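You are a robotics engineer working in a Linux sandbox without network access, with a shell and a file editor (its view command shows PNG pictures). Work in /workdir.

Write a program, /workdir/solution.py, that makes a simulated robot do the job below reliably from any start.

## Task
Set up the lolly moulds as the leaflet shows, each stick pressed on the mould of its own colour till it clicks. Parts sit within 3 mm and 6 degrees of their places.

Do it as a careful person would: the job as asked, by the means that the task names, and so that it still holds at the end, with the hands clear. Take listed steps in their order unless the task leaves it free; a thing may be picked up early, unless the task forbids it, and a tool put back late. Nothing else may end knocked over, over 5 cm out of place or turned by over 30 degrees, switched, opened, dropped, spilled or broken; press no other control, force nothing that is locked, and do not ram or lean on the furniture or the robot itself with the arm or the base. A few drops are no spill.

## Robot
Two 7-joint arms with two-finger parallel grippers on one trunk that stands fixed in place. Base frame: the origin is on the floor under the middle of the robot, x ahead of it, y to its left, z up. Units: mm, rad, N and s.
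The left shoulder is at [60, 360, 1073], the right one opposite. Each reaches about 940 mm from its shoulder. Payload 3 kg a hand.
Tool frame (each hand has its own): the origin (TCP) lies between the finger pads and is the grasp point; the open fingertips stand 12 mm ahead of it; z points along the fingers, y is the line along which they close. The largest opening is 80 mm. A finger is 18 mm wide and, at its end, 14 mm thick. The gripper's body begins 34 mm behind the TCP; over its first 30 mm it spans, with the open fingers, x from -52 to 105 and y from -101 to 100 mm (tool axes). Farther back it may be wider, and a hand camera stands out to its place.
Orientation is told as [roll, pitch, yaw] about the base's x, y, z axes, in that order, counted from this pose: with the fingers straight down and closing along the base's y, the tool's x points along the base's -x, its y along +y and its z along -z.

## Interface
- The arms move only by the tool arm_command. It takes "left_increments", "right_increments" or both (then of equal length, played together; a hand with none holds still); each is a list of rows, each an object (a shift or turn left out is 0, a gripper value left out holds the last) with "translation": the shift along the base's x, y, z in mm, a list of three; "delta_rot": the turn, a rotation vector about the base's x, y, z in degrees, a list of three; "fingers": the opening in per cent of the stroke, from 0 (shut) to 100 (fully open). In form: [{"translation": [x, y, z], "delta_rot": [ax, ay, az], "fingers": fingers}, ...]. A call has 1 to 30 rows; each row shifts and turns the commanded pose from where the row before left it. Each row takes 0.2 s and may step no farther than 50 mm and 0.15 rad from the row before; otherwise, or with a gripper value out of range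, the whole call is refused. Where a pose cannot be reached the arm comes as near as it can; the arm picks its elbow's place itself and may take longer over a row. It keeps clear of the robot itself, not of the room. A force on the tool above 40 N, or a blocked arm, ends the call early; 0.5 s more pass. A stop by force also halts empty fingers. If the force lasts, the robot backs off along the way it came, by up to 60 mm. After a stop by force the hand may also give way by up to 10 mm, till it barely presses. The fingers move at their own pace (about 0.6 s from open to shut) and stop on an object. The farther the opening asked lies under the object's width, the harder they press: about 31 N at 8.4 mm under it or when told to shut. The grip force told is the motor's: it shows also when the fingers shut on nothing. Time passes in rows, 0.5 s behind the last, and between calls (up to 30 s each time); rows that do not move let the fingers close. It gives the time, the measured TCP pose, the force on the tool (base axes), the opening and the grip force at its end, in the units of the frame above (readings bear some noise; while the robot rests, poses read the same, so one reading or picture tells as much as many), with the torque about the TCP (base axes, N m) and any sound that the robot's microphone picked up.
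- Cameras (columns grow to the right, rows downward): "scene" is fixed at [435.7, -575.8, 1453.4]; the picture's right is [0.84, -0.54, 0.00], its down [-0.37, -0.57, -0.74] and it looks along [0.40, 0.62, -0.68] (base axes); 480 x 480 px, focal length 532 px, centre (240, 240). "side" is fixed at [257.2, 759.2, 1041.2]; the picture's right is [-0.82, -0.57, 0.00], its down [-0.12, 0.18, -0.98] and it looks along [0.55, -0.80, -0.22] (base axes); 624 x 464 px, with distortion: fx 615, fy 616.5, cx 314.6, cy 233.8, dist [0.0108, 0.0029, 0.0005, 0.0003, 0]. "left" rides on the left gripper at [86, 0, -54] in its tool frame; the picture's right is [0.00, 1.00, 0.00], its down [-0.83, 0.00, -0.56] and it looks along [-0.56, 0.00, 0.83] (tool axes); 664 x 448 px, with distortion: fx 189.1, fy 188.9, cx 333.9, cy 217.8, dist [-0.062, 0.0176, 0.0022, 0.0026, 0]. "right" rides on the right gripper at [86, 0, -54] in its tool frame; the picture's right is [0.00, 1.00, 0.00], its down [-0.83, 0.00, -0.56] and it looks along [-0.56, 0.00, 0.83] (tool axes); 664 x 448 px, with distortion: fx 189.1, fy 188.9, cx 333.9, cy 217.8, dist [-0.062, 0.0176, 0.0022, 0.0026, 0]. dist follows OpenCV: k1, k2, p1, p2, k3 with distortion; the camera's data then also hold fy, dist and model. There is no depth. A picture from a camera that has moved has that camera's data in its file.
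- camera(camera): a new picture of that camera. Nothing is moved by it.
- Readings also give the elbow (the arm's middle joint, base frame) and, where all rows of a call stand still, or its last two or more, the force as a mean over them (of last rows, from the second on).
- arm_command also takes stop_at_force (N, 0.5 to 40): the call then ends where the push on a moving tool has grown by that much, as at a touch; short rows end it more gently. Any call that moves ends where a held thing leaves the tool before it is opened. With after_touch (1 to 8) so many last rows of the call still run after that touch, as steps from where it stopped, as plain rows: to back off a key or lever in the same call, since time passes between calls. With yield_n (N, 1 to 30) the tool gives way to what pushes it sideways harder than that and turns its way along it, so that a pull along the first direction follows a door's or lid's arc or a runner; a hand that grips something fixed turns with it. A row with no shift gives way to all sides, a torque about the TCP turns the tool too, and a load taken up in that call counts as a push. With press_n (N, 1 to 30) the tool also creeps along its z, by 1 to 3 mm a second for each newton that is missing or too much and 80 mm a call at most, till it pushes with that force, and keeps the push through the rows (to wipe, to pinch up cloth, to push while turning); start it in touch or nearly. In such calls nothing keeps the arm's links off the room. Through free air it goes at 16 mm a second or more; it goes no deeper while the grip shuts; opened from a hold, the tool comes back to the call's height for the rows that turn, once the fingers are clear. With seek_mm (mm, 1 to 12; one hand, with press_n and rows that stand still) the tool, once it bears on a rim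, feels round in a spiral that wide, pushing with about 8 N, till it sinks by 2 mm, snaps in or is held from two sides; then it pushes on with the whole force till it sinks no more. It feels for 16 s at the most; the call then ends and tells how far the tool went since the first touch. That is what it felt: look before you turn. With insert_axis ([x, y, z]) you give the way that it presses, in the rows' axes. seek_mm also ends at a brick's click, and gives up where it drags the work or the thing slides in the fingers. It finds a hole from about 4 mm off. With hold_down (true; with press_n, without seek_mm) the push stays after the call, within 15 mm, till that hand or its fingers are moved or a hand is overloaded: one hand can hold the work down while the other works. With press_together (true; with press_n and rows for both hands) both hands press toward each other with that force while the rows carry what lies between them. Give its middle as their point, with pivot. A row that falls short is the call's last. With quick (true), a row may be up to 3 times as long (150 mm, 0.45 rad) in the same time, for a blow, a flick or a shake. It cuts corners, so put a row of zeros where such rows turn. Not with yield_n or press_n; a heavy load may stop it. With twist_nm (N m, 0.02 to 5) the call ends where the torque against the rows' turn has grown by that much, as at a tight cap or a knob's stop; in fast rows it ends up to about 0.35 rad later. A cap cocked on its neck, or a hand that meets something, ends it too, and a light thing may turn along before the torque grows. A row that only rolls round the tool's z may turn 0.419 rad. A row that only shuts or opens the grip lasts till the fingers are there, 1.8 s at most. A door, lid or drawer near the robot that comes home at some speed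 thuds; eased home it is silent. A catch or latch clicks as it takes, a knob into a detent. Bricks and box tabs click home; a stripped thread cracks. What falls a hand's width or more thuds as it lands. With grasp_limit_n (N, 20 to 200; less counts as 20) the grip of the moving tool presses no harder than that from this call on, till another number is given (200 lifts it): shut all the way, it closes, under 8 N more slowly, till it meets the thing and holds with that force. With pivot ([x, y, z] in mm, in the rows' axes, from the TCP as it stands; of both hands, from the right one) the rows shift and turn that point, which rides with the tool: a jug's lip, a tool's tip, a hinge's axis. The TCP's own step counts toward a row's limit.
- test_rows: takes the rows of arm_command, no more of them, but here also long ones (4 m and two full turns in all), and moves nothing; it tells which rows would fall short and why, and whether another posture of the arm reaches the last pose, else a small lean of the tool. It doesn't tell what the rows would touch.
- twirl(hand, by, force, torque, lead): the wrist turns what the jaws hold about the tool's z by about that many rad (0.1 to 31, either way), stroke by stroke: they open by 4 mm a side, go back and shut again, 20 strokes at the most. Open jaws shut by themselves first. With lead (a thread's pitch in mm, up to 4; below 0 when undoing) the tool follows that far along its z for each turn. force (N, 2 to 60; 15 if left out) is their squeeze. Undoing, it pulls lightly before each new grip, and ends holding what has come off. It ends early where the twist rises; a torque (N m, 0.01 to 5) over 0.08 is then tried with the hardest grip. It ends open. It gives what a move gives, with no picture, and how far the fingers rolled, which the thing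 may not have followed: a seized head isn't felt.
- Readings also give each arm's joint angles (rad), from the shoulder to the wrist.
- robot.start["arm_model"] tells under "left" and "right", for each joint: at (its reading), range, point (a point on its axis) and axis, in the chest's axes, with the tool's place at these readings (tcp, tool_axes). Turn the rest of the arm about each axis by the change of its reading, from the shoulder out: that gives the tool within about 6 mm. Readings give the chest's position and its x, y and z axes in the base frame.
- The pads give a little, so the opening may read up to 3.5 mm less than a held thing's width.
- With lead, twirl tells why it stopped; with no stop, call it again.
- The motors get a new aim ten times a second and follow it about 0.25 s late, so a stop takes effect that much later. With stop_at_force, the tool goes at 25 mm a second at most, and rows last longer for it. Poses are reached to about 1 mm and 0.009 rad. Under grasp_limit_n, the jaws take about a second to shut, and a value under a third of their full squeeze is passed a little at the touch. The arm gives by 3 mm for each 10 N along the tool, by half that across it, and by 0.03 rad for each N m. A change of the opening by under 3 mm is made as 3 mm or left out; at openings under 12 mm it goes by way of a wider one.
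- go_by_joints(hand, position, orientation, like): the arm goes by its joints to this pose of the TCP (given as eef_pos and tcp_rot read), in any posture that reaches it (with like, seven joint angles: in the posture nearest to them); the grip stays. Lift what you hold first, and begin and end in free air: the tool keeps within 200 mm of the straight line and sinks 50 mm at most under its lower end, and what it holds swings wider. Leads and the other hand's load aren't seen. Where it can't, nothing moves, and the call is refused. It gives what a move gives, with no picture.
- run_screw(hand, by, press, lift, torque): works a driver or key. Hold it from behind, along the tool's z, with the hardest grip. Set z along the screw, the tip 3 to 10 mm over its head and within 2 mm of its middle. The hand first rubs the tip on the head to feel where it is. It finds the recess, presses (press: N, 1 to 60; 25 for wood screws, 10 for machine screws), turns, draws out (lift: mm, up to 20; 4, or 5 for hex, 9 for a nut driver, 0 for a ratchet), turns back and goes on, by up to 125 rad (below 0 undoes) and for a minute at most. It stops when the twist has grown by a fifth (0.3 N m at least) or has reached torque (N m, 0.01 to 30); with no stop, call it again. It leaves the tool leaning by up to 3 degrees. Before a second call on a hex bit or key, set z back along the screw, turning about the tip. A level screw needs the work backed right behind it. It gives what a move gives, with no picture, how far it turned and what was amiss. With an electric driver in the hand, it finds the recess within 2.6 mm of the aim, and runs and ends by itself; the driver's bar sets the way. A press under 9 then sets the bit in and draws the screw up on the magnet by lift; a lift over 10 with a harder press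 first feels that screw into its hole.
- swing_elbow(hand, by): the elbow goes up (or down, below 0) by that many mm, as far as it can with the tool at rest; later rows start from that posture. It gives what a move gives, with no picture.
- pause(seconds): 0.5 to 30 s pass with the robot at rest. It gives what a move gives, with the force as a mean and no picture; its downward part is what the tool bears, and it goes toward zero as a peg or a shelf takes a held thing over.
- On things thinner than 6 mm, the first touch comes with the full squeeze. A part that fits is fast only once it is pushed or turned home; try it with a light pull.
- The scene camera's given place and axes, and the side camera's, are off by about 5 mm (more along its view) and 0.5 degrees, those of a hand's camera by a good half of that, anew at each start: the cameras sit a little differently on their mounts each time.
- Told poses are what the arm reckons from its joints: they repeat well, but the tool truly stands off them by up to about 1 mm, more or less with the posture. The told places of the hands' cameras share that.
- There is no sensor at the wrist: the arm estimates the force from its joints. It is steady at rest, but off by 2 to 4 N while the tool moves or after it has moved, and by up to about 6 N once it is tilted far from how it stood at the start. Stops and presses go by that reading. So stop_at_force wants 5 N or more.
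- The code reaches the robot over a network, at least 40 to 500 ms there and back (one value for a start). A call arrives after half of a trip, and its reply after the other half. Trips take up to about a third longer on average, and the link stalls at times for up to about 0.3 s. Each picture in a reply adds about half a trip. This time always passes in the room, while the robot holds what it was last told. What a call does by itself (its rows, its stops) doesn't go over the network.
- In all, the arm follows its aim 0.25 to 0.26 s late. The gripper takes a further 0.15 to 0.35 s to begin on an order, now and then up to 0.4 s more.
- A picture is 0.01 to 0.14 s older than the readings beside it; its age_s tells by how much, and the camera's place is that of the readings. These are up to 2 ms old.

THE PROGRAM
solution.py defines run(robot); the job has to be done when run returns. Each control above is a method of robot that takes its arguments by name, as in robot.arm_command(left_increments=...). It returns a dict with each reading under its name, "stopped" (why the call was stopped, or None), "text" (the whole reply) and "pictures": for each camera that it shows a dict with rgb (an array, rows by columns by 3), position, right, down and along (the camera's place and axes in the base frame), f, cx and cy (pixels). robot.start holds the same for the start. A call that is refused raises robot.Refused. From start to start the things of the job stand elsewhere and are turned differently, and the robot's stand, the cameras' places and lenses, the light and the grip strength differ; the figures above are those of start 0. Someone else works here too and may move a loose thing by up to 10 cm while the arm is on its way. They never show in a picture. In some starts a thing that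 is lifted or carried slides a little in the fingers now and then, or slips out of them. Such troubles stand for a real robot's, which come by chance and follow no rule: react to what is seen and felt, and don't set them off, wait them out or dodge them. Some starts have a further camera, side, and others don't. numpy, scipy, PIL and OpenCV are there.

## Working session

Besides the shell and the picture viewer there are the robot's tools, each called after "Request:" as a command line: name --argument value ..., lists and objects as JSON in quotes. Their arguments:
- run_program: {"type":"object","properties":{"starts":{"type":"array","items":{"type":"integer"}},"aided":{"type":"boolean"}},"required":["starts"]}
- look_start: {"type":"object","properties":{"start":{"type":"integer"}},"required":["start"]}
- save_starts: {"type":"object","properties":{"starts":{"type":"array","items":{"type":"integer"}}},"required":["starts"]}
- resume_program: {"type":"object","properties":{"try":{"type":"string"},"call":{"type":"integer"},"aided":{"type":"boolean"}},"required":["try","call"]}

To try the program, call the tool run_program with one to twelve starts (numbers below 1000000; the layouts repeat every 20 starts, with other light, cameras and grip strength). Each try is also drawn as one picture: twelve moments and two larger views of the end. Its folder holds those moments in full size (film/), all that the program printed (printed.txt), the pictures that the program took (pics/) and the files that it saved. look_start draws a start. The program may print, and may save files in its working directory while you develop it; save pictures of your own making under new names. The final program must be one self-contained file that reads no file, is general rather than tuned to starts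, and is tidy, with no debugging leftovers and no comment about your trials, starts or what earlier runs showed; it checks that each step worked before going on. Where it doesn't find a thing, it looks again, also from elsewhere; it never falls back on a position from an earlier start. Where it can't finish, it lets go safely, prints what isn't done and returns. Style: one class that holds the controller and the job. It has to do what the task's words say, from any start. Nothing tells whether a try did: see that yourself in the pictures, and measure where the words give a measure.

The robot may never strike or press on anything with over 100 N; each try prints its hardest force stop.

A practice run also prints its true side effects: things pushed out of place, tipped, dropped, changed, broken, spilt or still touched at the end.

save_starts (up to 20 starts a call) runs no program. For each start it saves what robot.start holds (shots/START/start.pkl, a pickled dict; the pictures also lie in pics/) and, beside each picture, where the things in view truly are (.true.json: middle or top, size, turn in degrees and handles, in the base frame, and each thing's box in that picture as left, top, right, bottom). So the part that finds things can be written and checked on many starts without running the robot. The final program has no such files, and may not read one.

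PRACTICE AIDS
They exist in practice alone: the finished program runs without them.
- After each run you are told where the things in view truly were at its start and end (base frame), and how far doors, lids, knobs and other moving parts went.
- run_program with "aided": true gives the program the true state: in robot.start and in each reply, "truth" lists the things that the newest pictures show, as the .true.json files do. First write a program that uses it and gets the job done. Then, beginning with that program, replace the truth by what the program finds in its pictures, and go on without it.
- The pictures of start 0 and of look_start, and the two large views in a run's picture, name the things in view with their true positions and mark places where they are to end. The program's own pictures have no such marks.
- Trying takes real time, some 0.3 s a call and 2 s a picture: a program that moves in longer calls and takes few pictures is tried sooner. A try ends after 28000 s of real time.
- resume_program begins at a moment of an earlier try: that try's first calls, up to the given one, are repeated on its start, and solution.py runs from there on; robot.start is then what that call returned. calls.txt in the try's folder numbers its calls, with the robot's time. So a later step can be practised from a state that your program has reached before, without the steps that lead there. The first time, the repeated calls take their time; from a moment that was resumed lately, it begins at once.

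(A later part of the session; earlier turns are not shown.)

```bash
cd /workdir; ls; wc -l src/*; cat mk.sh; cat src/a_head.py
```

```text
__pycache__
base.py
cs.py
devtail.py
m1.py
mk.sh
off.py
pics
runs
shots
solution.py
src
start0
summ.py
t1.py
t2.py
t3.py
t4.py
t5.py
t6.py
t7.py
v
vt.py
  233 src/a_head.py
  140 src/b_arm.py
  203 src/c_vision.py
  265 src/d_search.py
  424 src/e_job.py
 1265 total
#!/bin/bash
cd /workdir; cat src/[a-z]_*.py > solution.py
if [ "$1" != final ]; then if [ -n "$1" ]; then sed "/#HOOK/r $1" devtail.py; else cat devtail.py; fi >> solution.py; fi
python -m py_compile solution.py && wc -l solution.py
"""Set up the lolly moulds as the leaflet shows.

Every part is found by fitting a model of its shape to the pictures of the hand cameras.
Units are mm and N; angles are in degrees unless a name says otherwise.
"""
from types import SimpleNamespace as Record

import cv2
import numpy as np
from scipy import ndimage
from scipy.spatial.transform import Rotation

UP = np.array([0.0, 0.0, 1.0])
FINGERS_DOWN = np.diag([-1.0, 1.0, -1.0])
SIDE = {"left": 1, "right": -1}
SHOULDER = {hand: np.array([60.0, 360.0 * side, 1073.0]) for hand, side in SIDE.items()}
ARM_LENGTH = 708.0  # shoulder to wrist, with the elbow still a little bent
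ROOM = np.array([[520.0, -560.0, 640.0], [1000.0, 560.0, 880.0]])  # where things are looked for

# A paint is a region of the plane (log red/green, log green/blue): all a*x + b*y + c > 0.
PAINTS = {
    "red": [(8, 0, -4.8), (4, -10, 0)],
    "orange": [(14, -0.7, -5.7), (-4, 10, 0)],
    "yellow": [(0, 6, -4.1), (-14, 1.0, 4.2), (8, 0, 0.4)],
    "green": [(-6, 0, -1.0), (0, 6, -0.8)],
    "blue": [(-6, 0, -0.6), (0, -6, -1.0)],
    "purple": [(6, 0, -0.8), (0, -6, -1.1)],
    "white": [(-14, 0, 1.5), (20, 0, 1.2), (0, -10, 2.2), (0, 30, -1.8)],
    "grey": [(-14, 0, 1.4), (20, 0, 1.6), (0, -10, 1.8), (0, 15, 1.8)],
}
COLOURS = list(PAINTS)[:6]
TINTS = dict(zip(COLOURS, [(1.1, 0.1), (0.7, 1.1), (0.2, 1.35), (-0.6, 0.6), (-0.6, -0.6), (0.5, -0.7)]))

# Shapes are made of (form, x, y, bottom, top, a, b): a box has the half sides a and b,
# a cone or a hole has the radius a at its bottom and b at its top.
SLOTS = [(x, y) for x in (36.0, -36.0) for y in (-63.0, 0.0, 63.0)]  # back row first
POSTS = [(x, y) for x in (54.0, -54.0) for y in (-100.0, 100.0)]
SHAPES = {
    "mould": [("cone", 0, 0, 0, 66, 13.6, 19.1), ("hole", 0, 0, 4, 66, 10.3, 15.5)],
    "stick": [("cone", 0, 0, 0, 4, 21.4, 21.4), ("cone", 0, 0, 4, 32, 8.8, 8.8),
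              ("cone", 0, 0, -5, 0, 14.5, 14.5), ("cone", 0, 0, -42, -5, 3.2, 3.2)],
    "plate": [("box", 0, 0, 0, 5, 67, 112), ("box", 0, 0, 5, 28, 7, 25)]
    + [("hole", x, y, 0, 5, 16.7, 16.7) for x, y in SLOTS]
    + [("hole", x, y, 0, 5, 4.8, 4.8) for x, y in POSTS],
    "stand": [("box", 0, 0, 0, 7.5, 66.1, 111.2)]
    + [("cone", x, y, 7.5, 36, 7, 7) for x, y in POSTS]
    + [("cone", x, y, 36, 50, 3.5, 3.5) for x, y in POSTS],
}
MIDDLE = {"mould": 36.0, "stick": 8.0, "plate": 5.0, "stand": 7.5}  # on the shape's axis
FLAT = ("plate", "stand")
PLATE_SEAT, MOULD_SEAT, MOULD_HEIGHT = 36.0, 8.0, 66.0  # the seats count from the stand's foot

# Where a part may be held: height on its axis, width there, opening for it and a cost.
HOLDS = {
    "plate": [(23, 50, 66, 0)],
    "mould": [(57, 37.6, 52, 0), (57, 37.6, 45, 4), (45, 35.6, 48, 6)],
    "stick": [(22, 17.6, 34, 0), (22, 17.6, 26, 4), (2, 42.8, 52, 25), (-26, 6.4, 18, 30)],
}

# Viewpoints. High: x, y, heading and lean of the left hand, in rounds; the right mirrors them.
HIGH_LOOKS = [[(680, 330, 10, 30), (760, 240, -5, 34), (700, 130, -30, 30)],
              [(600, 420, 15, 35), (760, 380, 20, 28), (640, 250, 10, 20)],
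              [(620, 160, -10, 35), (760, 120, -15, 30), (680, 20, -30, 30)]]
# At a spot: degrees round it, lean and distance.
CALIBRATION_LOOKS = [(-15, 6, 230), (55, 8, 230), (45, 48, 230), (-10, 50, 230)]
CLOSE_LOOKS = [(0, 8, 200), (45, 42, 200), (-18, 45, 200)]
# Towards the back of the table: x, y, height over it, heading and lean.
LEAFLET_LOOKS = [(860, -120, 190, 5, 62), (870, -80, 170, 10, 66), (860, -220, 190, 0, 62),
                 (860, 0, 190, 15, 62), (860, 110, 190, -10, 62), (860, 260, 190, 0, 62),
                 (850, 400, 190, 10, 62), (850, -380, 190, -10, 62)]


def unit(v):
    return v / np.maximum(np.linalg.norm(v, axis=-1, keepdims=True), 1e-9)


def turn(vector):
    """The rotation matrix of a rotation vector in degrees."""
    return Rotation.from_rotvec(vector, degrees=True).as_matrix()


def turn_of(matrix):
    return Rotation.from_matrix(matrix).as_rotvec(degrees=True)


def angle_between(a, b):
    return np.degrees(np.arccos(np.clip(np.sum(unit(a) * unit(b), axis=-1), -1, 1)))


def lean_of(part):
    return angle_between(part.rot[:, 2], UP)


def middle_of(part):
    return part.pos + part.rot[:, 2] * MIDDLE[part.kind]


def depth_in(shape, points):
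    """How deep the points lie in a shape; outside it, about minus their distance."""
    depth = np.full(points.shape[:-1], -np.inf)
    for form, x, y, bottom, top, a, b in shape:
        dx, dy, z = points[..., 0] - x, points[..., 1] - y, points[..., 2]
        if form == "box":
            wall = np.minimum(a - abs(dx), b - abs(dy))
        else:
            wall = a + (b - a) * np.clip((z - bottom) / (top - bottom), 0, 1) - np.hypot(dx, dy)
        if form == "hole":
            depth = np.minimum(depth, np.maximum(-wall, bottom - 1 - z))
        else:
            depth = np.maximum(depth, np.minimum(wall, np.minimum(z - bottom, top - z)))
    return depth


def edges_of(shape, facets, spacing):
    """Points on a shape's convex edges, each with its two faces. Round walls count as facets."""
    rows = []
    for form, x, y, bottom, top, a, b in shape:
        levels = ((bottom, a, -UP), (top, b, UP))
        if form == "box":
            for out in np.array([[1.0, 0, 0], [-1, 0, 0], [0, 1, 0], [0, -1, 0]]):
                along = np.cross(UP, out)
                half = abs(along @ [a, b, 0])
                count = max(1, round(2 * half / spacing))
                for s in (np.arange(count) + 0.5) * 2 * half / count - half:
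                    for z, _, cap in levels:
                        place = [x, y, z] + out * [a, b, 0] + along * s
                        rows.append((place, along, cap, out, 2 * half / count, False))
            continue
        count = facets if b > 8 else facets // 3
        slope, step = (b - a) / (top - bottom), 360 / count
        sign = -1 if form == "hole" else 1
        for k in range(count):
            out, before, after = (turn(UP * step * (k + d))[:, 0] for d in (0, -0.5, 0.5))
            for z, radius, cap in levels:
                rows.append(([x, y, z] + out * radius, np.cross(UP, out), cap,
                             sign * unit(out - slope * UP), radius * np.radians(step), sign < 0))
            pieces = round((top - bottom) / spacing) if form == "cone" else 0
            for s in (np.arange(pieces) + 0.5) / max(pieces, 1):
                place = [x, y, bottom + s * (top - bottom)] + out * (a + s * (b - a))
                rows.append((place, unit(UP + slope * out), unit(before - slope * UP),
                             unit(after - slope * UP), (top - bottom) / pieces, False))
    place, along, face, wall, length, in_hole = (np.array(column) for column in zip(*rows))
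    out = unit(face + wall)
    keep = depth_in(shape, place - out) > 0
    for beside in (out, out + 2 * (face - wall), out - 2 * (face - wall)):
        keep &= depth_in(shape, place + 0.5 * beside) < 0
    return Record(place=place[keep], along=along[keep], face=face[keep], wall=wall[keep],
                  out=out[keep], length=length[keep], in_hole=in_hole[keep])


def finger_boxes(opening, spare=0.0):
    """Both fingers as boxes (low corner, high corner) in the tool frame."""
    one = np.array([((-7.5, 0, -6), (7.5, 14, 10.5)), ((-7.5, 8, -18), (7.5, 24, -5)),
                    ((-9, 11, -40), (9, 32, -16))]) + [0, opening / 2, 0]
    one += np.array([[-1, 0, -1], [1, 0, 1]]) * spare
    other = one.copy()
    other[:, :, 1] = -one[:, ::-1, 1]
    return np.r_[one, other]


def hand_boxes(opening):
    """The fingers, the gripper's body, the plug on its back, the camera and the wrist."""
    return np.r_[finger_boxes(opening, 1.5),
                 [((-26, -101, -110), (32, 101, -34)), ((-52, -20, -110), (0, 20, -44)),
                  ((0, -45, -110), (105, 45, -34)), ((-55, -55, -260), (55, 55, -110))]]


def gap_to_boxes(boxes, points):
    points = points[..., None, :]
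    return np.maximum(boxes[:, 0] - points, points - boxes[:, 1]).max(-1).min(-1)


def without_holes(kind):
    return [piece for piece in SHAPES[kind] if piece[0] != "hole"]


def corners_of(boxes):
    picks = np.array(np.meshgrid([0, 1], [0, 1], [0, 1])).reshape(3, 8).T
    return boxes[:, picks, [0, 1, 2]]


def tool_rot(heading, lean):
    """Fingers down and leaning on along the heading, with the camera on the far side."""
    angles = np.stack(np.broadcast_arrays(heading, -lean, 180.0), axis=-1)
    return Rotation.from_euler("ZYZ", angles, degrees=True).as_matrix() @ FINGERS_DOWN


def swing_between(a, b):
    """The shortest turn from direction a to direction b, as a rotation vector."""
    return unit(np.cross(a, b)) * angle_between(a, b)[..., None]


def bearing(hand, pos):
    return np.degrees(np.arctan2(pos[..., 1] - SHOULDER[hand][1], pos[..., 0] - SHOULDER[hand][0]))


def swing_and_roll(hand, pos, rot):
    """A tool's lean and its roll about the fingers, counted as the last joint counts it."""
    swing = swing_between(-UP, rot[..., 2])
    level = turn(-swing) @ rot @ FINGERS_DOWN
    twist = np.degrees(np.arctan2(level[..., 1, 0], level[..., 0, 0]))
    return swing, (SIDE[hand] * (twist - bearing(hand, pos)) + 225) % 360 - 225


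def poses_between(hand, start, end, step, turn_step):
    """Poses along a straight move, rolling the way round that the wrist allows."""
    (swing0, roll0), (swing1, roll1) = (swing_and_roll(hand, *pose) for pose in (start, end))
    twist0, twist1 = (bearing(hand, pose[0]) + SIDE[hand] * roll
                      for pose, roll in ((start, roll0), (end, roll1)))
    arc = np.linalg.norm(swing1 - swing0) + abs(twist1 - twist0)
    count = int(max(np.linalg.norm(end[0] - start[0]) / step, arc / turn_step)) + 1
    return [(start[0] + s * (end[0] - start[0]), turn(swing0 + s * (swing1 - swing0))
             @ turn(UP * (twist0 + s * (twist1 - twist0))) @ FINGERS_DOWN)
            for s in np.arange(1, count + 1) / count]


def wrist_of(hand, pos, rot):
    fingers = rot[..., 2]
    flange = pos - 207 * fingers
    back = (SHOULDER[hand] - flange) * [1, 1, 0]
    return flange + 88 * unit(back - fingers * np.sum(back * fingers, axis=-1, keepdims=True))


def strain(hand, pos, rot):
    """How awkward tool poses are for an arm; infinite where it cannot take them."""
    stretch = np.linalg.norm(wrist_of(hand, pos, rot) - SHOULDER[hand], axis=-1)
    swing, roll = swing_and_roll(hand, pos, rot)
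    possible = (stretch < ARM_LENGTH) & (abs(roll + 45) < 158) & (rot[..., 2, 2] < -0.15)
    possible &= abs(pos[..., 1]) < ROOM[1, 1] - 30
    steep = np.maximum(np.linalg.norm(swing, axis=-1) - 50, 0)
    cost = 0.5 * np.maximum(stretch - 690, 0) + 0.08 * abs(roll + 178 - steep) + 0.3 * steep
    return np.where(possible, cost, np.inf)
```

```bash
cd /workdir; cat src/b_arm.py src/c_vision.py
```

```text
class LollyMoulds:
    """Finds the parts, reads the leaflet and puts the set together, checking every step."""

    def __init__(self, robot):
        self.robot, self.state = robot, robot.start
        self.rng = np.random.default_rng(0)
        self.fine, self.coarse, self.skin = (
            {kind: edges_of(shape, *grain) for kind, shape in SHAPES.items()}
            for grain in ((36, 6), (12, 16), (18, 10)))
        things = [("plate", "plate", "white"), ("stand", "stand", "grey")]
        things += [(f"{c} {kind}", kind, c) for kind in ("mould", "stick") for c in COLOURS]
        self.parts = {name: Record(name=name, kind=kind, paint=paint, pos=np.zeros(3), rot=np.eye(3),
                                   seen=False, clicked=False, support=0, due=0, home=None)
                      for name, kind, paint in things}
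        self.plate, self.stand = self.parts["plate"], self.parts["stand"]
        self.whites = {hand: [] for hand in SIDE}
        self.mounts = {hand: (np.zeros(3), np.eye(3)) for hand in SIDE}
        self.slack = 2.8  # pixels by which an edge may miss; less once the cameras are calibrated
        self.slots = {}  # colour: place on the stand, as the leaflet shows it
        self.floor = ROOM[1, 2]  # the height of the work top; out of caution high until it is seen
        self.rack = np.zeros((0, 3))
        self.work_area = None
        self.hand = None  # the hand that is out over the work top
        self.held = None  # what it holds and how

    # ------------------------------------------------------------------ moving

    def tool(self):
        """The working hand's measured position and rotation."""
        angles = self.state[f"{self.hand}_tcp_rot"]
        return (np.array(self.state[f"{self.hand}_eef_pos"], dtype=float),
                Rotation.from_euler("xyz", angles).as_matrix() @ FINGERS_DOWN)

    def width(self):
        return self.state[f"{self.hand}_width"]

    def rows_through(self, hand, start, poses, step, turn_step):
        rows, last = [], start
        for end in poses:
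            for pose in poses_between(hand, last, end, step, turn_step):
                rows.append({"translation": (pose[0] - last[0]).tolist(),
                             "delta_rot": turn_of(pose[1] @ last[1].T).tolist()})
                last = pose
        return rows

    def command(self, rows, **options):
        """Play rows. True if they ran to their end, False at a touch that was asked for."""
        for first in range(0, len(rows), 30):
            self.state = self.robot.arm_command(
                **{f"{self.hand}_increments": rows[first:first + 30]}, **options)
            stopped = self.state["stopped"]
            if self.held and self.width() < self.held.width - 4.5:
                lost, self.held = self.held.part, None
                lost.seen = False
                raise RuntimeError(f"the {lost.name} left the fingers")
            if stopped and "as was asked" not in str(stopped):
                raise RuntimeError(f"the {self.hand} hand was stopped: {stopped}")
            if stopped:
                return False
        return True

    def move(self, *poses, step=40.0, opening=None, **options):
        rows = self.rows_through(self.hand, self.tool(), poses, step, 7.5)
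        if opening is not None:
            rows[0]["fingers"] = opening / 0.8
        return self.command(rows, **options)

    def settle(self, pose):
        """Take out the small error that a move leaves."""
        for _ in range(2):
            pos, rot = self.tool()
            if np.linalg.norm(pos - pose[0]) > 0.45 or np.linalg.norm(turn_of(rot @ pose[1].T)) > 0.3:
                self.move(pose, step=10)

    def grip(self, opening):
        self.command([{"fingers": opening / 0.8}])

    def can_reach(self, hand, poses):
        working, self.hand = self.hand, hand
        rows = self.rows_through(hand, self.tool(), poses, 150, 25)
        self.hand = working
        try:
            return "fall short" not in self.robot.test_rows(**{f"{hand}_increments": rows})["text"]
        except self.robot.Refused:
            return False

    def obstacles(self, but=None):
        clouds = [self.skin[part.kind].place @ part.rot.T + part.pos
                  for part in self.parts.values() if part.seen and part is not but]
        return np.concatenate(clouds + [self.rack])

    def clearance(self, hand, poses, opening, points, floor, held=None):
        """The least gap that the hand, and what it holds, leaves to the points and the floor."""
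        boxes = hand_boxes(opening)
        corners = corners_of(boxes).reshape(-1, 3)
        gap = np.inf
        for pos, rot in poses:
            wrist = wrist_of(hand, pos, rot)
            local = (points[points[:, 2] > pos[2] - 130] - pos) @ rot
            close = local[np.abs(local[:, :2]).max(1, initial=0) < 135]
            gap = min(gap, gap_to_boxes(boxes, close).min(initial=30),
                      np.linalg.norm(points - wrist, axis=1).min(initial=999) - 62,
                      min((corners @ rot[2]).min() + pos[2], wrist[2] - 62) - floor)
            if held:
                depth = depth_in(without_holes(held.part.kind), (local - held.pos) @ held.rot)
                gap = min(gap, -depth.max(initial=-30))
        return gap

    def travel(self, pose, opening=None):
        """Go to a pose, rising on the way as far as it takes to pass over everything."""
        start = self.tool()
        points = self.obstacles(but=self.held and self.held.part)
        widest = max(self.width(), opening or 0)
        for level in min(start[0][2], pose[0][2]) + np.arange(0, 200, 8):
            ends = [(pos + UP * max(level - pos[2], 0), rot) for pos, rot in (start, pose)]
            across = ends[:1] + poses_between(self.hand, *ends, 15, 10)
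            if self.clearance(self.hand, across, widest, points, self.floor, self.held) > 12:
                break
        self.move(*ends, pose, opening=opening)
        if np.linalg.norm(self.tool()[0] - pose[0]) > 6:
            self.move(pose)
        if np.linalg.norm(self.tool()[0] - pose[0]) > 6:
            raise RuntimeError(f"the {self.hand} hand fell short of its aim")

    def park(self):
        """Draw the working hand back to its own side, up and clear of the table."""
        if self.hand:
            pos, rot = self.tool()
            rest = np.array([520.0, 300.0 * SIDE[self.hand], 1050.0])
            if pos[0] < 560:  # sideways first, away from whatever stands beside the robot
                self.move((np.array([pos[0], *rest[1:]]), rot), (rest, rot))
            self.travel((rest, tool_rot(0, 15)), opening=80)
        self.hand = None

    def use(self, hand):
        if hand != self.hand:
            self.park()
            self.hand = hand

    # ------------------------------------------------------------------ pictures

    def look(self):
        picture = self.robot.camera(camera=self.hand)["pictures"][self.hand]
        return self.make_view(self.hand, picture, self.tool(), self.width())

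    def look_at(self, target, around, lean, distance):
        """A picture of a spot from a given side, or from as near to that as the arm gets."""
        rot = tool_rot(bearing(self.hand, target) + SIDE[self.hand] * around, lean)
        pos = target - rot @ ([86, 0, -54] + distance * np.array([-0.42, 0, 0.91]))
        pos[1:] = np.clip(pos[1], -450, 450), max(pos[2], self.floor + 150)
        while np.linalg.norm(wrist_of(self.hand, pos, rot) - SHOULDER[self.hand]) > ARM_LENGTH - 12:
            pos += 5 * unit((SHOULDER[self.hand] - pos) * [1, 1, 0])
        self.travel((pos, rot), opening=80)
        return self.look()

    def make_view(self, hand, picture, tool, opening):
        """Prepare a hand camera's picture: white balance, chroma and what the hand hides."""
        rgb = picture["rgb"].astype(np.float32)
        body = rgb[385:440, 150:520].reshape(-1, 3)
        body = body[body.max(1) < 250]
        if len(body) > 2000:
            white = np.median(body / np.maximum(body.mean(1, keepdims=True), 1), axis=0)
            self.whites[hand].append(white)
        rgb /= np.median(self.whites[hand] or [np.ones(3)], axis=0).astype(np.float32)
        log = np.log(cv2.GaussianBlur(rgb, (0, 0), 0.8) + 6)
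        view = Record(hand=hand, picture=picture, tool=tool, paints={}, block=None,
                      fingers=finger_boxes(opening), rgb=cv2.GaussianBlur(rgb, (0, 0), 0.6), bright=log.max(2),
                      chroma=-np.diff(log, axis=2))
        hidden = np.zeros(rgb.shape[:2], np.uint8)
        hidden[365:] = hidden[:2] = hidden[:, :2] = hidden[:, -2:] = 1
        for corners in corners_of(view.fingers):
            pixels = self.project(view, corners @ tool[1].T + tool[0])
            cv2.fillConvexPoly(hidden, cv2.convexHull(np.int32(np.round(pixels))), 1)
        view.clear = 1 - cv2.dilate(hidden, np.ones((3, 3), np.uint8)).astype(np.float32)
        return view

    def camera_pose(self, view):
        """The camera's place and axes (as rows), corrected for how it sits on its mount."""
        picture = view.picture
        shift, twist = self.mounts[view.hand]
        axes = twist @ np.array([picture["right"], picture["down"], picture["along"]])
        return picture["position"] - shift @ axes, axes

    def project(self, view, points):
        place, axes = self.camera_pose(view)
        local = (points - place.astype(points.dtype)) @ axes.T.astype(points.dtype)
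        depth = np.maximum(local[..., 2], 1)
        x, y = (np.clip(local[..., k] / depth, -4, 4) for k in (0, 1))
        picture = view.picture
        k1, k2, p1, p2, k3 = map(float, picture.get("dist", np.zeros(5)))
        r2 = x * x + y * y
        radial = np.where(r2 < 7, 1 + r2 * (k1 + r2 * (k2 + r2 * k3)), 2)
        u = x * radial + 2 * p1 * x * y + p2 * (r2 + 2 * x * x)
        v = y * radial + p1 * (r2 + 2 * y * y) + 2 * p2 * x * y
        return np.stack([picture["f"] * u + picture["cx"],
                         picture.get("fy", picture["f"]) * v + picture["cy"]], axis=-1)

    @staticmethod
    def sample(image, pixels):
        """The image's values at any array of pixel places; 0 outside of it."""
        flat = np.clip(pixels, -9, 9999).astype(np.float32).reshape(-1, 2)
        grid = np.pad(flat, ((0, -len(flat) % 256 + 256), (0, 0))).reshape(-1, 256, 2)
        values = cv2.remap(image, grid, None, cv2.INTER_LINEAR).reshape(-1, *image.shape[2:])
        return values[:len(flat)].reshape(pixels.shape[:-1] + image.shape[2:])

    @staticmethod
    def painted(view, paint):
        """For each pixel, how surely (0 to 1) it shows this paint."""
        if paint not in view.paints:
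            x, y = view.chroma[..., 0], view.chroma[..., 1]
            margin = np.min([a * x + b * y + c for a, b, c in PAINTS[paint]], axis=0)
            if paint not in COLOURS:
                margin = np.minimum(margin, 4 * (view.bright - 3.9))
            view.paints[paint] = np.clip(margin + 0.5, 0, 1).astype(np.float32)
        return view.paints[paint]

    # ------------------------------------------------------------------ fitting shapes

    @staticmethod
    def usable(kind, edges, rot, face, wall):
        """Which edge points lie on the silhouette, given which of their faces are in sight."""
        if kind in FLAT:  # the walls mirror the wood, so only the top's edges are sharp
            return face & ~wall & (edges.place[:, 2] == MIDDLE[kind])
        sunk = (rot[..., 2, 2, None] > 0.85) & (edges.place[:, 2] < 0)  # a standing stick's stem
        return (face != wall) & ~sunk & ~edges.in_hole

    def outline(self, part, view):
        """The part's edge points that this view should show, and which of them are creases."""
        edges = self.fine[part.kind]
        eye = self.camera_pose(view)[0]
        sight = (eye - part.pos) @ part.rot - edges.place
        face, wall = ((sight * normals).sum(1) > 0 for normals in (edges.face, edges.wall))
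        crease = face & edges.in_hole & (part.kind == "mould")
        chosen = np.flatnonzero(self.usable(part.kind, edges, part.rot, face, wall) | crease)
        points = edges.place[chosen] @ part.rot.T + part.pos
        pixels = self.project(view, points)
        in_frame = ((pixels > 4) & (pixels < (view.rgb.shape[1] - 5, 362))).all(1)
        chosen, crease = chosen[in_frame], crease[chosen[in_frame]]
        start = points[in_frame] + 0.5 * edges.out[chosen] @ part.rot.T
        steps = np.arange(-149.5, 150, 2.0)
        rays = start[:, None] + unit(eye - start)[:, None] * steps[:, None]
        free = np.ones(len(chosen), bool)
        low = np.flatnonzero(pixels[in_frame, 1] > 255)
        in_tool = (rays[low][:, steps > 0] - view.tool[0]) @ view.tool[1]
        free[low] = gap_to_boxes(view.fingers, in_tool).min(1, initial=9) > 0.6
        for other in [part] + [p for p in self.parts.values() if p.seen and p.name != part.name]:
            size = 150 if other.kind in FLAT else 80
            near = np.flatnonzero((((rays[:, ::8] - other.pos) ** 2).sum(2) < size ** 2).any(1))
            local = (rays[near] - other.pos) @ other.rot
            front = depth_in(SHAPES[other.kind], local[:, steps > 0]).max(1, initial=-9)
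            free[near[front > (0.1 if other is part else -0.7)]] = False
            if other.paint == part.paint and part.kind not in FLAT:  # no edge on the same paint
                behind = depth_in(without_holes(other.kind), local[:, steps < 0]).max(1, initial=-9)
                free[near[(behind > (0.1 if other is part else -2)) & ~crease[near]]] = False
        return chosen[free], crease[free]

    def find_edges(self, part, view, chosen, crease, reach):
        """Search across each outline point for the part's edge, up to reach pixels away."""
        edges = self.fine[part.kind]
        here, ahead, outside = (
            self.project(view, (edges.place[chosen] + shift) @ part.rot.T + part.pos)
            for shift in (0, edges.along[chosen],
                          np.where(crease[:, None], edges.wall[chosen], edges.out[chosen])))
        normal = unit(ahead - here)[:, ::-1] * [1, -1]
        normal *= np.sign(((outside - here) * normal).sum(1))[:, None]
        steps = np.arange(-reach - 2.5, reach + 2.6, 0.5)
        line = here[:, None] + normal[:, None] * steps[:, None]
        rgb, chroma, paint = (self.sample(image, line) for image in
                              (view.rgb, view.chroma, self.painted(view, part.paint)))
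        drop = rgb[:, 4:-6] - rgb[:, 6:-4]
        slope, darker = np.linalg.norm(drop, axis=2), drop.sum(2) > 0
        inner, outer = np.maximum(paint[:, :-10], paint[:, 2:-8]), paint[:, 10:]
        painted = inner
        if part.kind in FLAT:  # the stand shows through the plate's holes, only darker
            fitting = inner * np.maximum(1 - outer, 0.3 * darker * (part.kind == "plate"))
        else:  # a wall seen at a glancing angle mirrors the wood and keeps only a tint
            towards = unit(TINTS[part.paint] - chroma[:, 10:])
            tint = ((chroma[:, 1:-9] - chroma[:, 10:]) * towards).sum(2)
            fitting = np.maximum(inner, np.clip(5 * tint - 0.1, 0, 0.6)) * (1 - outer)
        fitting = np.where(crease[:, None], inner * darker, fitting)
        merit = fitting * np.sqrt(slope) * np.exp(-0.5 * (steps[5:-5] / reach) ** 2)
        peak = (slope[:, 1:-1] >= slope[:, :-2]) & (slope[:, 1:-1] > slope[:, 2:])
        best, row = np.argmax(merit[:, 1:-1] * peak, axis=1) + 1, np.arange(len(chosen))
        low, top, high = (slope[row, best + d] for d in (-1, 0, 1))
        offset = steps[5:-5][best] + 0.25 * (high - low) / np.maximum(2 * top - low - high, 1e-3)
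        weight = peak[row, best - 1] * np.clip(2 * fitting[row, best] - 0.2, 0, 1)
        weight *= np.clip(top / 6 - 0.25, 0, 1)
        hit = (weight > 0.1) & (abs(offset) < self.slack)
        sure = hit & (painted[row, best] > 0.3)
        faint = crease & (inner[:, len(steps) // 2 - 5] > 0.5) & (slope.max(1) < 4)
        return Record(normal=normal, offset=np.clip(offset, -reach, reach), weight=weight,
                      found=sure.sum(), due=(sure | ~(hit | faint)).sum())

    def refine(self, parts, views, priors, reaches=(6, 4, 3, 2, 2), mount=None):
        """Fit the parts' poses, and if a hand is named its camera's mount, to the edges in view.

        A prior is (position, rotation, axes, spreads of shift and turn along these axes).
        Each part is told how many edge points were due and what share of them was found.
        """
        size = 6 * len(parts) + 6
        due = {}
        for number, reach in enumerate(reaches):
            matrix, vector = np.eye(size) * 1e-6, np.zeros(size)
            for k, (part, (pos, rot, axes, spreads)) in enumerate(zip(parts, priors)):
                own = np.arange(6 * k, 6 * k + 6)
                frame = np.kron(np.eye(2), axes)
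                stiffness = frame @ np.diag(1 / np.square(spreads)) @ frame.T
                matrix[np.ix_(own, own)] += stiffness
                vector[own] += stiffness @ np.r_[pos - part.pos, turn_of(rot @ part.rot.T)]
                found = part.due = 0
                for v, view in enumerate(views):
                    if number % 2 == 0:
                        due[k, v] = self.outline(part, view)
                    chosen, crease = due[k, v]
                    if len(chosen) < 4:
                        continue
                    edge = self.find_edges(part, view, chosen, crease, reach)
                    found, part.due = found + edge.found, part.due + edge.due
                    arm = self.fine[part.kind].place[chosen] @ part.rot.T
                    eye, camera = self.camera_pose(view)
                    pixels = self.project(view, (arm + part.pos)[:, None] + np.eye(4, 3, -1) * 0.1)
                    pull = ((pixels[:, 1:] - pixels[:, :1]) * edge.normal[:, None]).sum(2) * 10
                    lever = np.cross(arm + part.pos - eye, pull)
                    slopes = np.c_[pull, np.radians(np.cross(arm, pull)),
                                   pull @ camera.T, np.radians(lever @ camera.T)]
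                    weight = edge.weight / (1 + (edge.offset / (0.25 * reach)) ** 2)
                    both = np.r_[own, size - 6:size]
                    matrix[np.ix_(both, both)] += slopes.T @ (slopes * weight[:, None])
                    vector[both] += slopes.T @ (edge.offset * weight)
                part.support = found / max(part.due, 1)
            if mount:
                shift, twist = self.mounts[mount]
                stiffness = 1 / np.square([1.0, 1.0, 2.0, 0.1, 0.1, 0.1])
                matrix[-6:, -6:] += np.diag(stiffness)
                vector[-6:] -= stiffness * np.r_[shift, turn_of(twist)]
                step = np.linalg.solve(matrix, vector)
                self.mounts[mount] = (turn(step[-3:]) @ shift + step[-6:-3], turn(step[-3:]) @ twist)
            else:
                step = np.linalg.solve(matrix[:-6, :-6], vector[:-6])
            for part, change in zip(parts, step.reshape(-1, 6)):
                part.pos, part.rot = part.pos + change[:3], turn(change[3:]) @ part.rot
```

```bash
cd /workdir; cat src/d_search.py
```

```text
    # ------------------------------------------------------------------ searching

    def likely_places(self, part, views, low, high):
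        """Spots in a block of the room where all the views show the part's paint."""
        axes = [np.arange(a, b + 1, step, dtype=np.float32)
                for a, b, step in zip(low, high, (4, 4, 10))]
        grid = np.stack(np.meshgrid(*axes, indexing="ij"), axis=-1)
        votes = voters = 0
        for view in views:
            if view.block != (*low, *high):
                view.block, view.pixels = (*low, *high), self.project(view, grid)
            votes += self.sample(self.painted(view, part.paint) * view.clear, view.pixels)
            voters += self.sample(view.clear, view.pixels)
        agreed = votes / np.maximum(voters, max(0.5 * len(views), 1))
        yaws = np.arange(-90, 90, 10) if part.kind in FLAT else np.zeros(1)
        maps = []
        for yaw in yaws:
            if part.kind in FLAT:
                patch = np.stack(np.mgrid[-144:145:4, -144:145:4, 2:3], axis=-1)[:, :, 0]
                depth = depth_in(SHAPES[part.kind], patch @ turn(UP * yaw))
                inside, around = depth > 0, (depth <= 0) & (depth > -18)
                kernel = np.float32(inside / inside.sum() - around / around.sum())
                maps.append(cv2.filter2D(agreed, -1, kernel, borderType=cv2.BORDER_CONSTANT))
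            else:
                maps.append(ndimage.gaussian_filter(agreed, (2, 2, 0.8)))
        maps = np.reshape(maps, (len(yaws), *agreed.shape))
        best, places = maps.max(0), []
        while len(places) < 5 and best.max() > 0.15:
            at = np.unravel_index(best.argmax(), best.shape)
            places.append((grid[at].astype(float), yaws[maps[(slice(None), *at)].argmax()]))
            best[np.linalg.norm((grid - grid[at]) * [1, 1, 0.5], axis=-1) < 40] = 0
        return places

    def rate(self, part, views, middles, rots):
        """For many poses at once: how much of the outline has paint inside and none outside."""
        edges = self.coarse[part.kind]
        origins = middles - rots[:, :, 2] * MIDDLE[part.kind]
        probes = np.stack([edges.place - 3.5 * edges.out, edges.place + 5 * edges.out])
        probes = (probes[:, None] @ rots.transpose(0, 2, 1) + origins[:, None]).astype(np.float32)
        score = 0
        for view in views:
            eye = ((self.camera_pose(view)[0] - origins)[:, None] @ rots)[:, 0]
            face, wall = (eye @ n.T > (edges.place * n).sum(1) for n in (edges.face, edges.wall))
            usable = self.usable(part.kind, edges, rots, face, wall & (part.kind not in FLAT))
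            soft = cv2.GaussianBlur(self.painted(view, part.paint), (0, 0), 1.2)
            inner, outer = self.sample(np.dstack([soft, view.clear]), self.project(view, probes))
            merit = (1.5 * inner[..., 0] - outer[..., 0] - 0.5) * inner[..., 1] * outer[..., 1]
            score += (merit * usable) @ edges.length
        return score

    def climb(self, part, views, middle, rot, spreads):
        """A random search round a pose that narrows step by step."""
        middles, rots = middle[None], rot[None]
        for count, scale in ((700, 1), (300, 0.4), (200, 0.25), (200, 0.15), (150, 0.08)):
            parents = self.rng.integers(len(middles), size=count)
            noise = self.rng.normal(size=(count, 6)) * np.minimum(
                scale * np.array(spreads), np.inf if scale == 1 else 60 * scale)
            middles = np.r_[middles, middles[parents] + noise[:, :3]]
            rots = np.r_[rots, turn(noise[:, 3:]) @ rots[parents]]
            scores = self.rate(part, views, middles, rots)
            best = np.argsort(-scores)[:12]
            middles, rots = middles[best], rots[best]
        return scores.max(), middles[0] - rots[0][:, 2] * MIDDLE[part.kind], rots[0]

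    def search(self, part, views, low, high, upright):
        """Look for a part anywhere in a block of the room; if it is found, its pose is kept."""
        flat, level = part.kind in FLAT, low[2] == high[2]
        lean = 0 if upright else 15 if flat else 25
        spreads = (8, 8, 0 if level else 12, lean, lean, 5 if flat else lean)
        attitudes = [np.eye(3)]
        if not (upright or flat):
            attitudes += [turn(UP * heading) @ turn([0, 95, 0]) for heading in range(0, 360, 60)]
        trials = [self.climb(part, views, place, turn(UP * yaw) @ attitude, spreads)
                  for place, yaw in self.likely_places(part, views, low, high) for attitude in attitudes]
        twins = [p for p in self.parts.values() if p.seen and p is not part
                 and (p.paint == part.paint or (p.kind, part.kind) == ("plate", "stand"))]
        found = []
        for score, pos, rot in sorted(trials, key=lambda trial: -trial[0])[:2 + len(attitudes)]:
            trial = Record(**{**vars(part), "pos": pos, "rot": rot})
            lean = 0.02 if upright else 10
            spreads = (9, 9, 0.5 if level else 9, lean, lean, 10)
            self.refine([trial], views, [(pos, rot, np.eye(3), spreads)], (8, 6, 4, 3, 3, 3))
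            apart = all(np.linalg.norm(middle_of(trial) - middle_of(p)) > 22 for p in twins)
            if apart and score > 0 and self.confirmed(trial):
                found.append(trial)
        if found:
            vars(part).update(vars(max(found, key=self.credit)), seen=True)
        return bool(found)

    @staticmethod
    def confirmed(part):
        return part.due >= 14 and part.support > 0.6

    @staticmethod
    def credit(part):
        return part.support ** 4 * part.due

    def track(self, part, views, spreads=None):
        """Fit a part near where it was last seen. If it is not there, nothing changes."""
        if spreads is None:  # it stays at its height, and a standing part stays upright
            lean = 0.02 if lean_of(part) < 0.5 else 0.5
            spreads = (6, 6, 0.12, lean, lean, 4)
        trial = Record(**vars(part))
        self.refine([trial], views, [(part.pos, part.rot, np.eye(3), spreads)], (7, 4, 3, 2, 2))
        part.due = trial.due
        if self.confirmed(trial):
            vars(part).update(vars(trial))
        return self.confirmed(trial)

    def follow(self, part, view):
        """Track a part; if it was pushed aside, find it again at the same height."""
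        if self.track(part, [view]):
            return True
        middle, around = middle_of(part), np.array([130, 130, 0])
        return lean_of(part) < 0.5 and self.search(part, [view], middle - around, middle + around, True)

    def study(self, part):
        """Measure a part's whole pose in close pictures from three sides."""
        self.use(self.nearer_hand(part.pos))
        views = [self.look_at(middle_of(part), *side) for side in CLOSE_LOOKS]
        middle = middle_of(part)
        part.seen = (self.track(part, views, (6, 6, 6, 8, 8, 8))
                     or self.search(part, views, middle - [120, 120, 45], middle + [120, 120, 45], False))
        for other in self.parts.values():
            if other is not part and other.seen and not self.is_covered(other):
                other.seen = self.track(other, views) or other.due < 80
        if part.seen and lean_of(part) < 2:
            part.rot = turn(swing_between(part.rot[:, 2], UP)) @ part.rot
            self.track(part, views, (3, 3, 3, 0.02, 0.02, 3))

    def nearer_hand(self, place):
        if self.hand and abs(place[1]) < 70:
            return self.hand
        return "left" if place[1] > 0 else "right"

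    def is_covered(self, part):
        """Whether so much was put on a part that its outline tells little."""
        if part.kind == "mould":
            return self.parts[f"{part.paint} stick"].clicked
        return part is self.stand and self.plate.pos[2] > self.floor + 8

    def find_again(self, part):
        """Look for a lost part round where it was last, then over the whole work top."""
        low, high = np.c_[ROOM[:, :2], [self.floor - 10, self.floor + 100]]
        spots = [np.array([x, y, self.floor]) for x in (720, 850) for y in (-400, -130, 130, 400)]
        last = np.r_[part.pos[:2], self.floor]
        for spot in [last] + sorted(spots, key=lambda spot: np.linalg.norm(spot - last)):
            self.use(self.nearer_hand(spot))
            views = [self.look_at(spot, around, lean, 300) for around, lean, _ in CLOSE_LOOKS]
            near = np.array([260, 260, 999])
            if self.search(part, views, np.maximum(low, spot - near), np.minimum(high, spot + near), False):
                self.study(part)
                if part.seen:
                    return
        raise RuntimeError(f"the {part.name} is nowhere to be seen")

    # ------------------------------------------------------------------ getting to know the scene

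    def survey(self):
        """Find all the parts from high up, then calibrate each camera on them from close by."""
        views = {hand: [] for hand in SIDE}
        for hand in SIDE:
            self.hand = hand
            self.park()
        for high_looks in HIGH_LOOKS:
            for hand, side in SIDE.items():
                self.use(hand)
                for x, y, heading, lean in high_looks:
                    self.travel((np.array([x, y * side, 1000.0]), tool_rot(heading * side, lean)))
                    views[hand].append(self.look())
            for part in self.parts.values():
                found = []
                for hand in SIDE:
                    trial = Record(**vars(part))
                    if not part.seen and self.search(trial, views[hand][-3:], *ROOM, True):
                        found.append(trial)
                if found:
                    vars(part).update(vars(max(found, key=self.credit)))
            if all(part.seen for part in self.parts.values()):
                break
        if not (self.stand.seen and self.plate.seen):
            raise RuntimeError("the stand and the plate were not both found")
        self.floor = self.stand.pos[2]
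        for hand in reversed(SIDE):
            self.calibrate(hand, views[hand])
        self.slack = 1.3
        self.map_furniture()

    def calibrate(self, hand, views):
        """Find how a camera sits on its hand: only then do the views of the parts agree."""
        parts = [part for part in self.parts.values() if part.seen
                 and (part is self.stand or part.pos[1] * SIDE[hand] > 0)]
        centre = (np.mean([middle_of(part) for part in parts], axis=0) * 2 + self.stand.pos) / 3
        self.use(hand)
        views = views + [self.look_at(centre, *side) for side in CALIBRATION_LOOKS]
        for reaches in ((8, 6, 5, 4), (3, 3, 2, 2)):
            priors = [(p.pos, p.rot, np.eye(3), (30, 30, 30, 0.02, 0.02, 10)) for p in parts]
            self.refine(parts, views, priors, reaches, mount=hand)
        tag = np.array([[-75.0, y, 6] for y in range(-36, 37, 4)])
        red = [sum(self.sample(self.painted(view, "red"), self.project(
            view, tag * [end, 1, 1] @ self.stand.rot.T + self.stand.pos)).sum() for view in views)
            for end in (1, -1)]
        if red[1] > red[0]:  # the stand's x axis points away from its red tag
            self.stand.rot = self.stand.rot @ turn(UP * 180)

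    def map_furniture(self):
        """Note the work top's height, the rack round the sticks and the area that things stand on."""
        seen = [part for part in self.parts.values() if part.seen]
        for part in seen:
            part.home = part.pos.copy()
        self.floor = np.median([part.pos[2] for part in seen if part.kind != "stick"])
        sticks = np.array([part.pos for part in seen if part.kind == "stick"], dtype=np.float32)
        if len(sticks):
            centre, sides, yaw = cv2.minAreaRect(sticks[:, :2].copy())
            x, y = np.meshgrid(*(np.linspace(-1, 1, int(s / 11) + 8) * (s / 2 + 39) for s in sides))
            top = np.c_[x.ravel(), y.ravel(), np.zeros(x.size)]
            self.rack = top @ turn(UP * yaw).T + [*centre, np.median(sticks[:, 2])]
        self.work_area = cv2.convexHull(np.float32(self.obstacles()[:, :2]))

    def maps_in(self, view):
        """The leaflet's plan from above: six dots of six colours in two rows, a red bar in front."""
        dots = []
        for number, colour in enumerate(COLOURS):
            mask = np.uint8(self.painted(view, colour) * view.clear > 0.35)
            _, _, stats, centres = cv2.connectedComponentsWithStats(mask)
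            dots += [(*centre, area, number) for centre, (_, _, w, h, area) in zip(centres, stats)
                     if 8 <= area <= 1200 and area > 0.4 * w * h and max(w, h) < 2.5 * min(w, h)]
        if len(dots) < 6:
            return []
        dots = np.array(dots)
        lattice = np.array([(1, column, row) for row in (0, 1) for column in (2, 1, 0)], dtype=float)
        paper = np.maximum(self.painted(view, "white"), self.painted(view, "grey"))
        maps = {}
        for corner in dots[:, :2]:
            steps = dots[np.argsort(np.linalg.norm(dots[:, :2] - corner, axis=1))[1:7], :2] - corner
            for right, down in ((a, b) for a in steps for b in steps):
                if right[0] * down[1] - right[1] * down[0] < 0.35 * (right @ right + down @ down):
                    continue
                places = lattice @ [corner, right, down]
                six = np.linalg.norm(dots[:, None, :2] - places, axis=2).argmin(0)
                frame = np.linalg.lstsq(lattice, dots[six, :2], rcond=None)[0]
                miss = np.linalg.norm(lattice @ frame - dots[six, :2], axis=1).max()
                between = np.array([(1, 0.5, 0.5), (1, 1.5, 0.5)]) @ frame
                bar = np.array([[(1, u, v) for u in (0.7, 1, 1.3)] for v in np.arange(1.45, 1.9, 0.05)])
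                redness = self.sample(view.chroma @ np.float32([1, -1]), bar @ frame).min(1).max()
                if (len(set(dots[six, 3])) == 6 and miss < 0.15 * np.linalg.norm(right)
                        and self.sample(paper, between).min() > 0.3 and redness > 0.3):
                    maps[tuple(six)] = tuple(COLOURS[int(number)] for number in dots[six, 3])
        return list(maps.values())

    def read_leaflet(self):
        """Read which colour goes where, until two pictures agree. The rows run right to left."""
        votes = {}
        for x, y, z, heading, lean in LEAFLET_LOOKS:
            self.use(self.nearer_hand(np.array([x, y])))
            self.travel((np.array([x, y, self.floor + z]), tool_rot(heading, lean)), opening=80)
            for colours in set(self.maps_in(self.look())):
                votes[colours] = votes.get(colours, 0) + 1
            counts = sorted([0, 0, *votes.values()])
            if counts[-1] >= counts[-2] + 2:
                break
        if not votes:
            raise RuntimeError("the leaflet's plan could not be read")
        self.slots = dict(zip(max(votes, key=votes.get), SLOTS))
```

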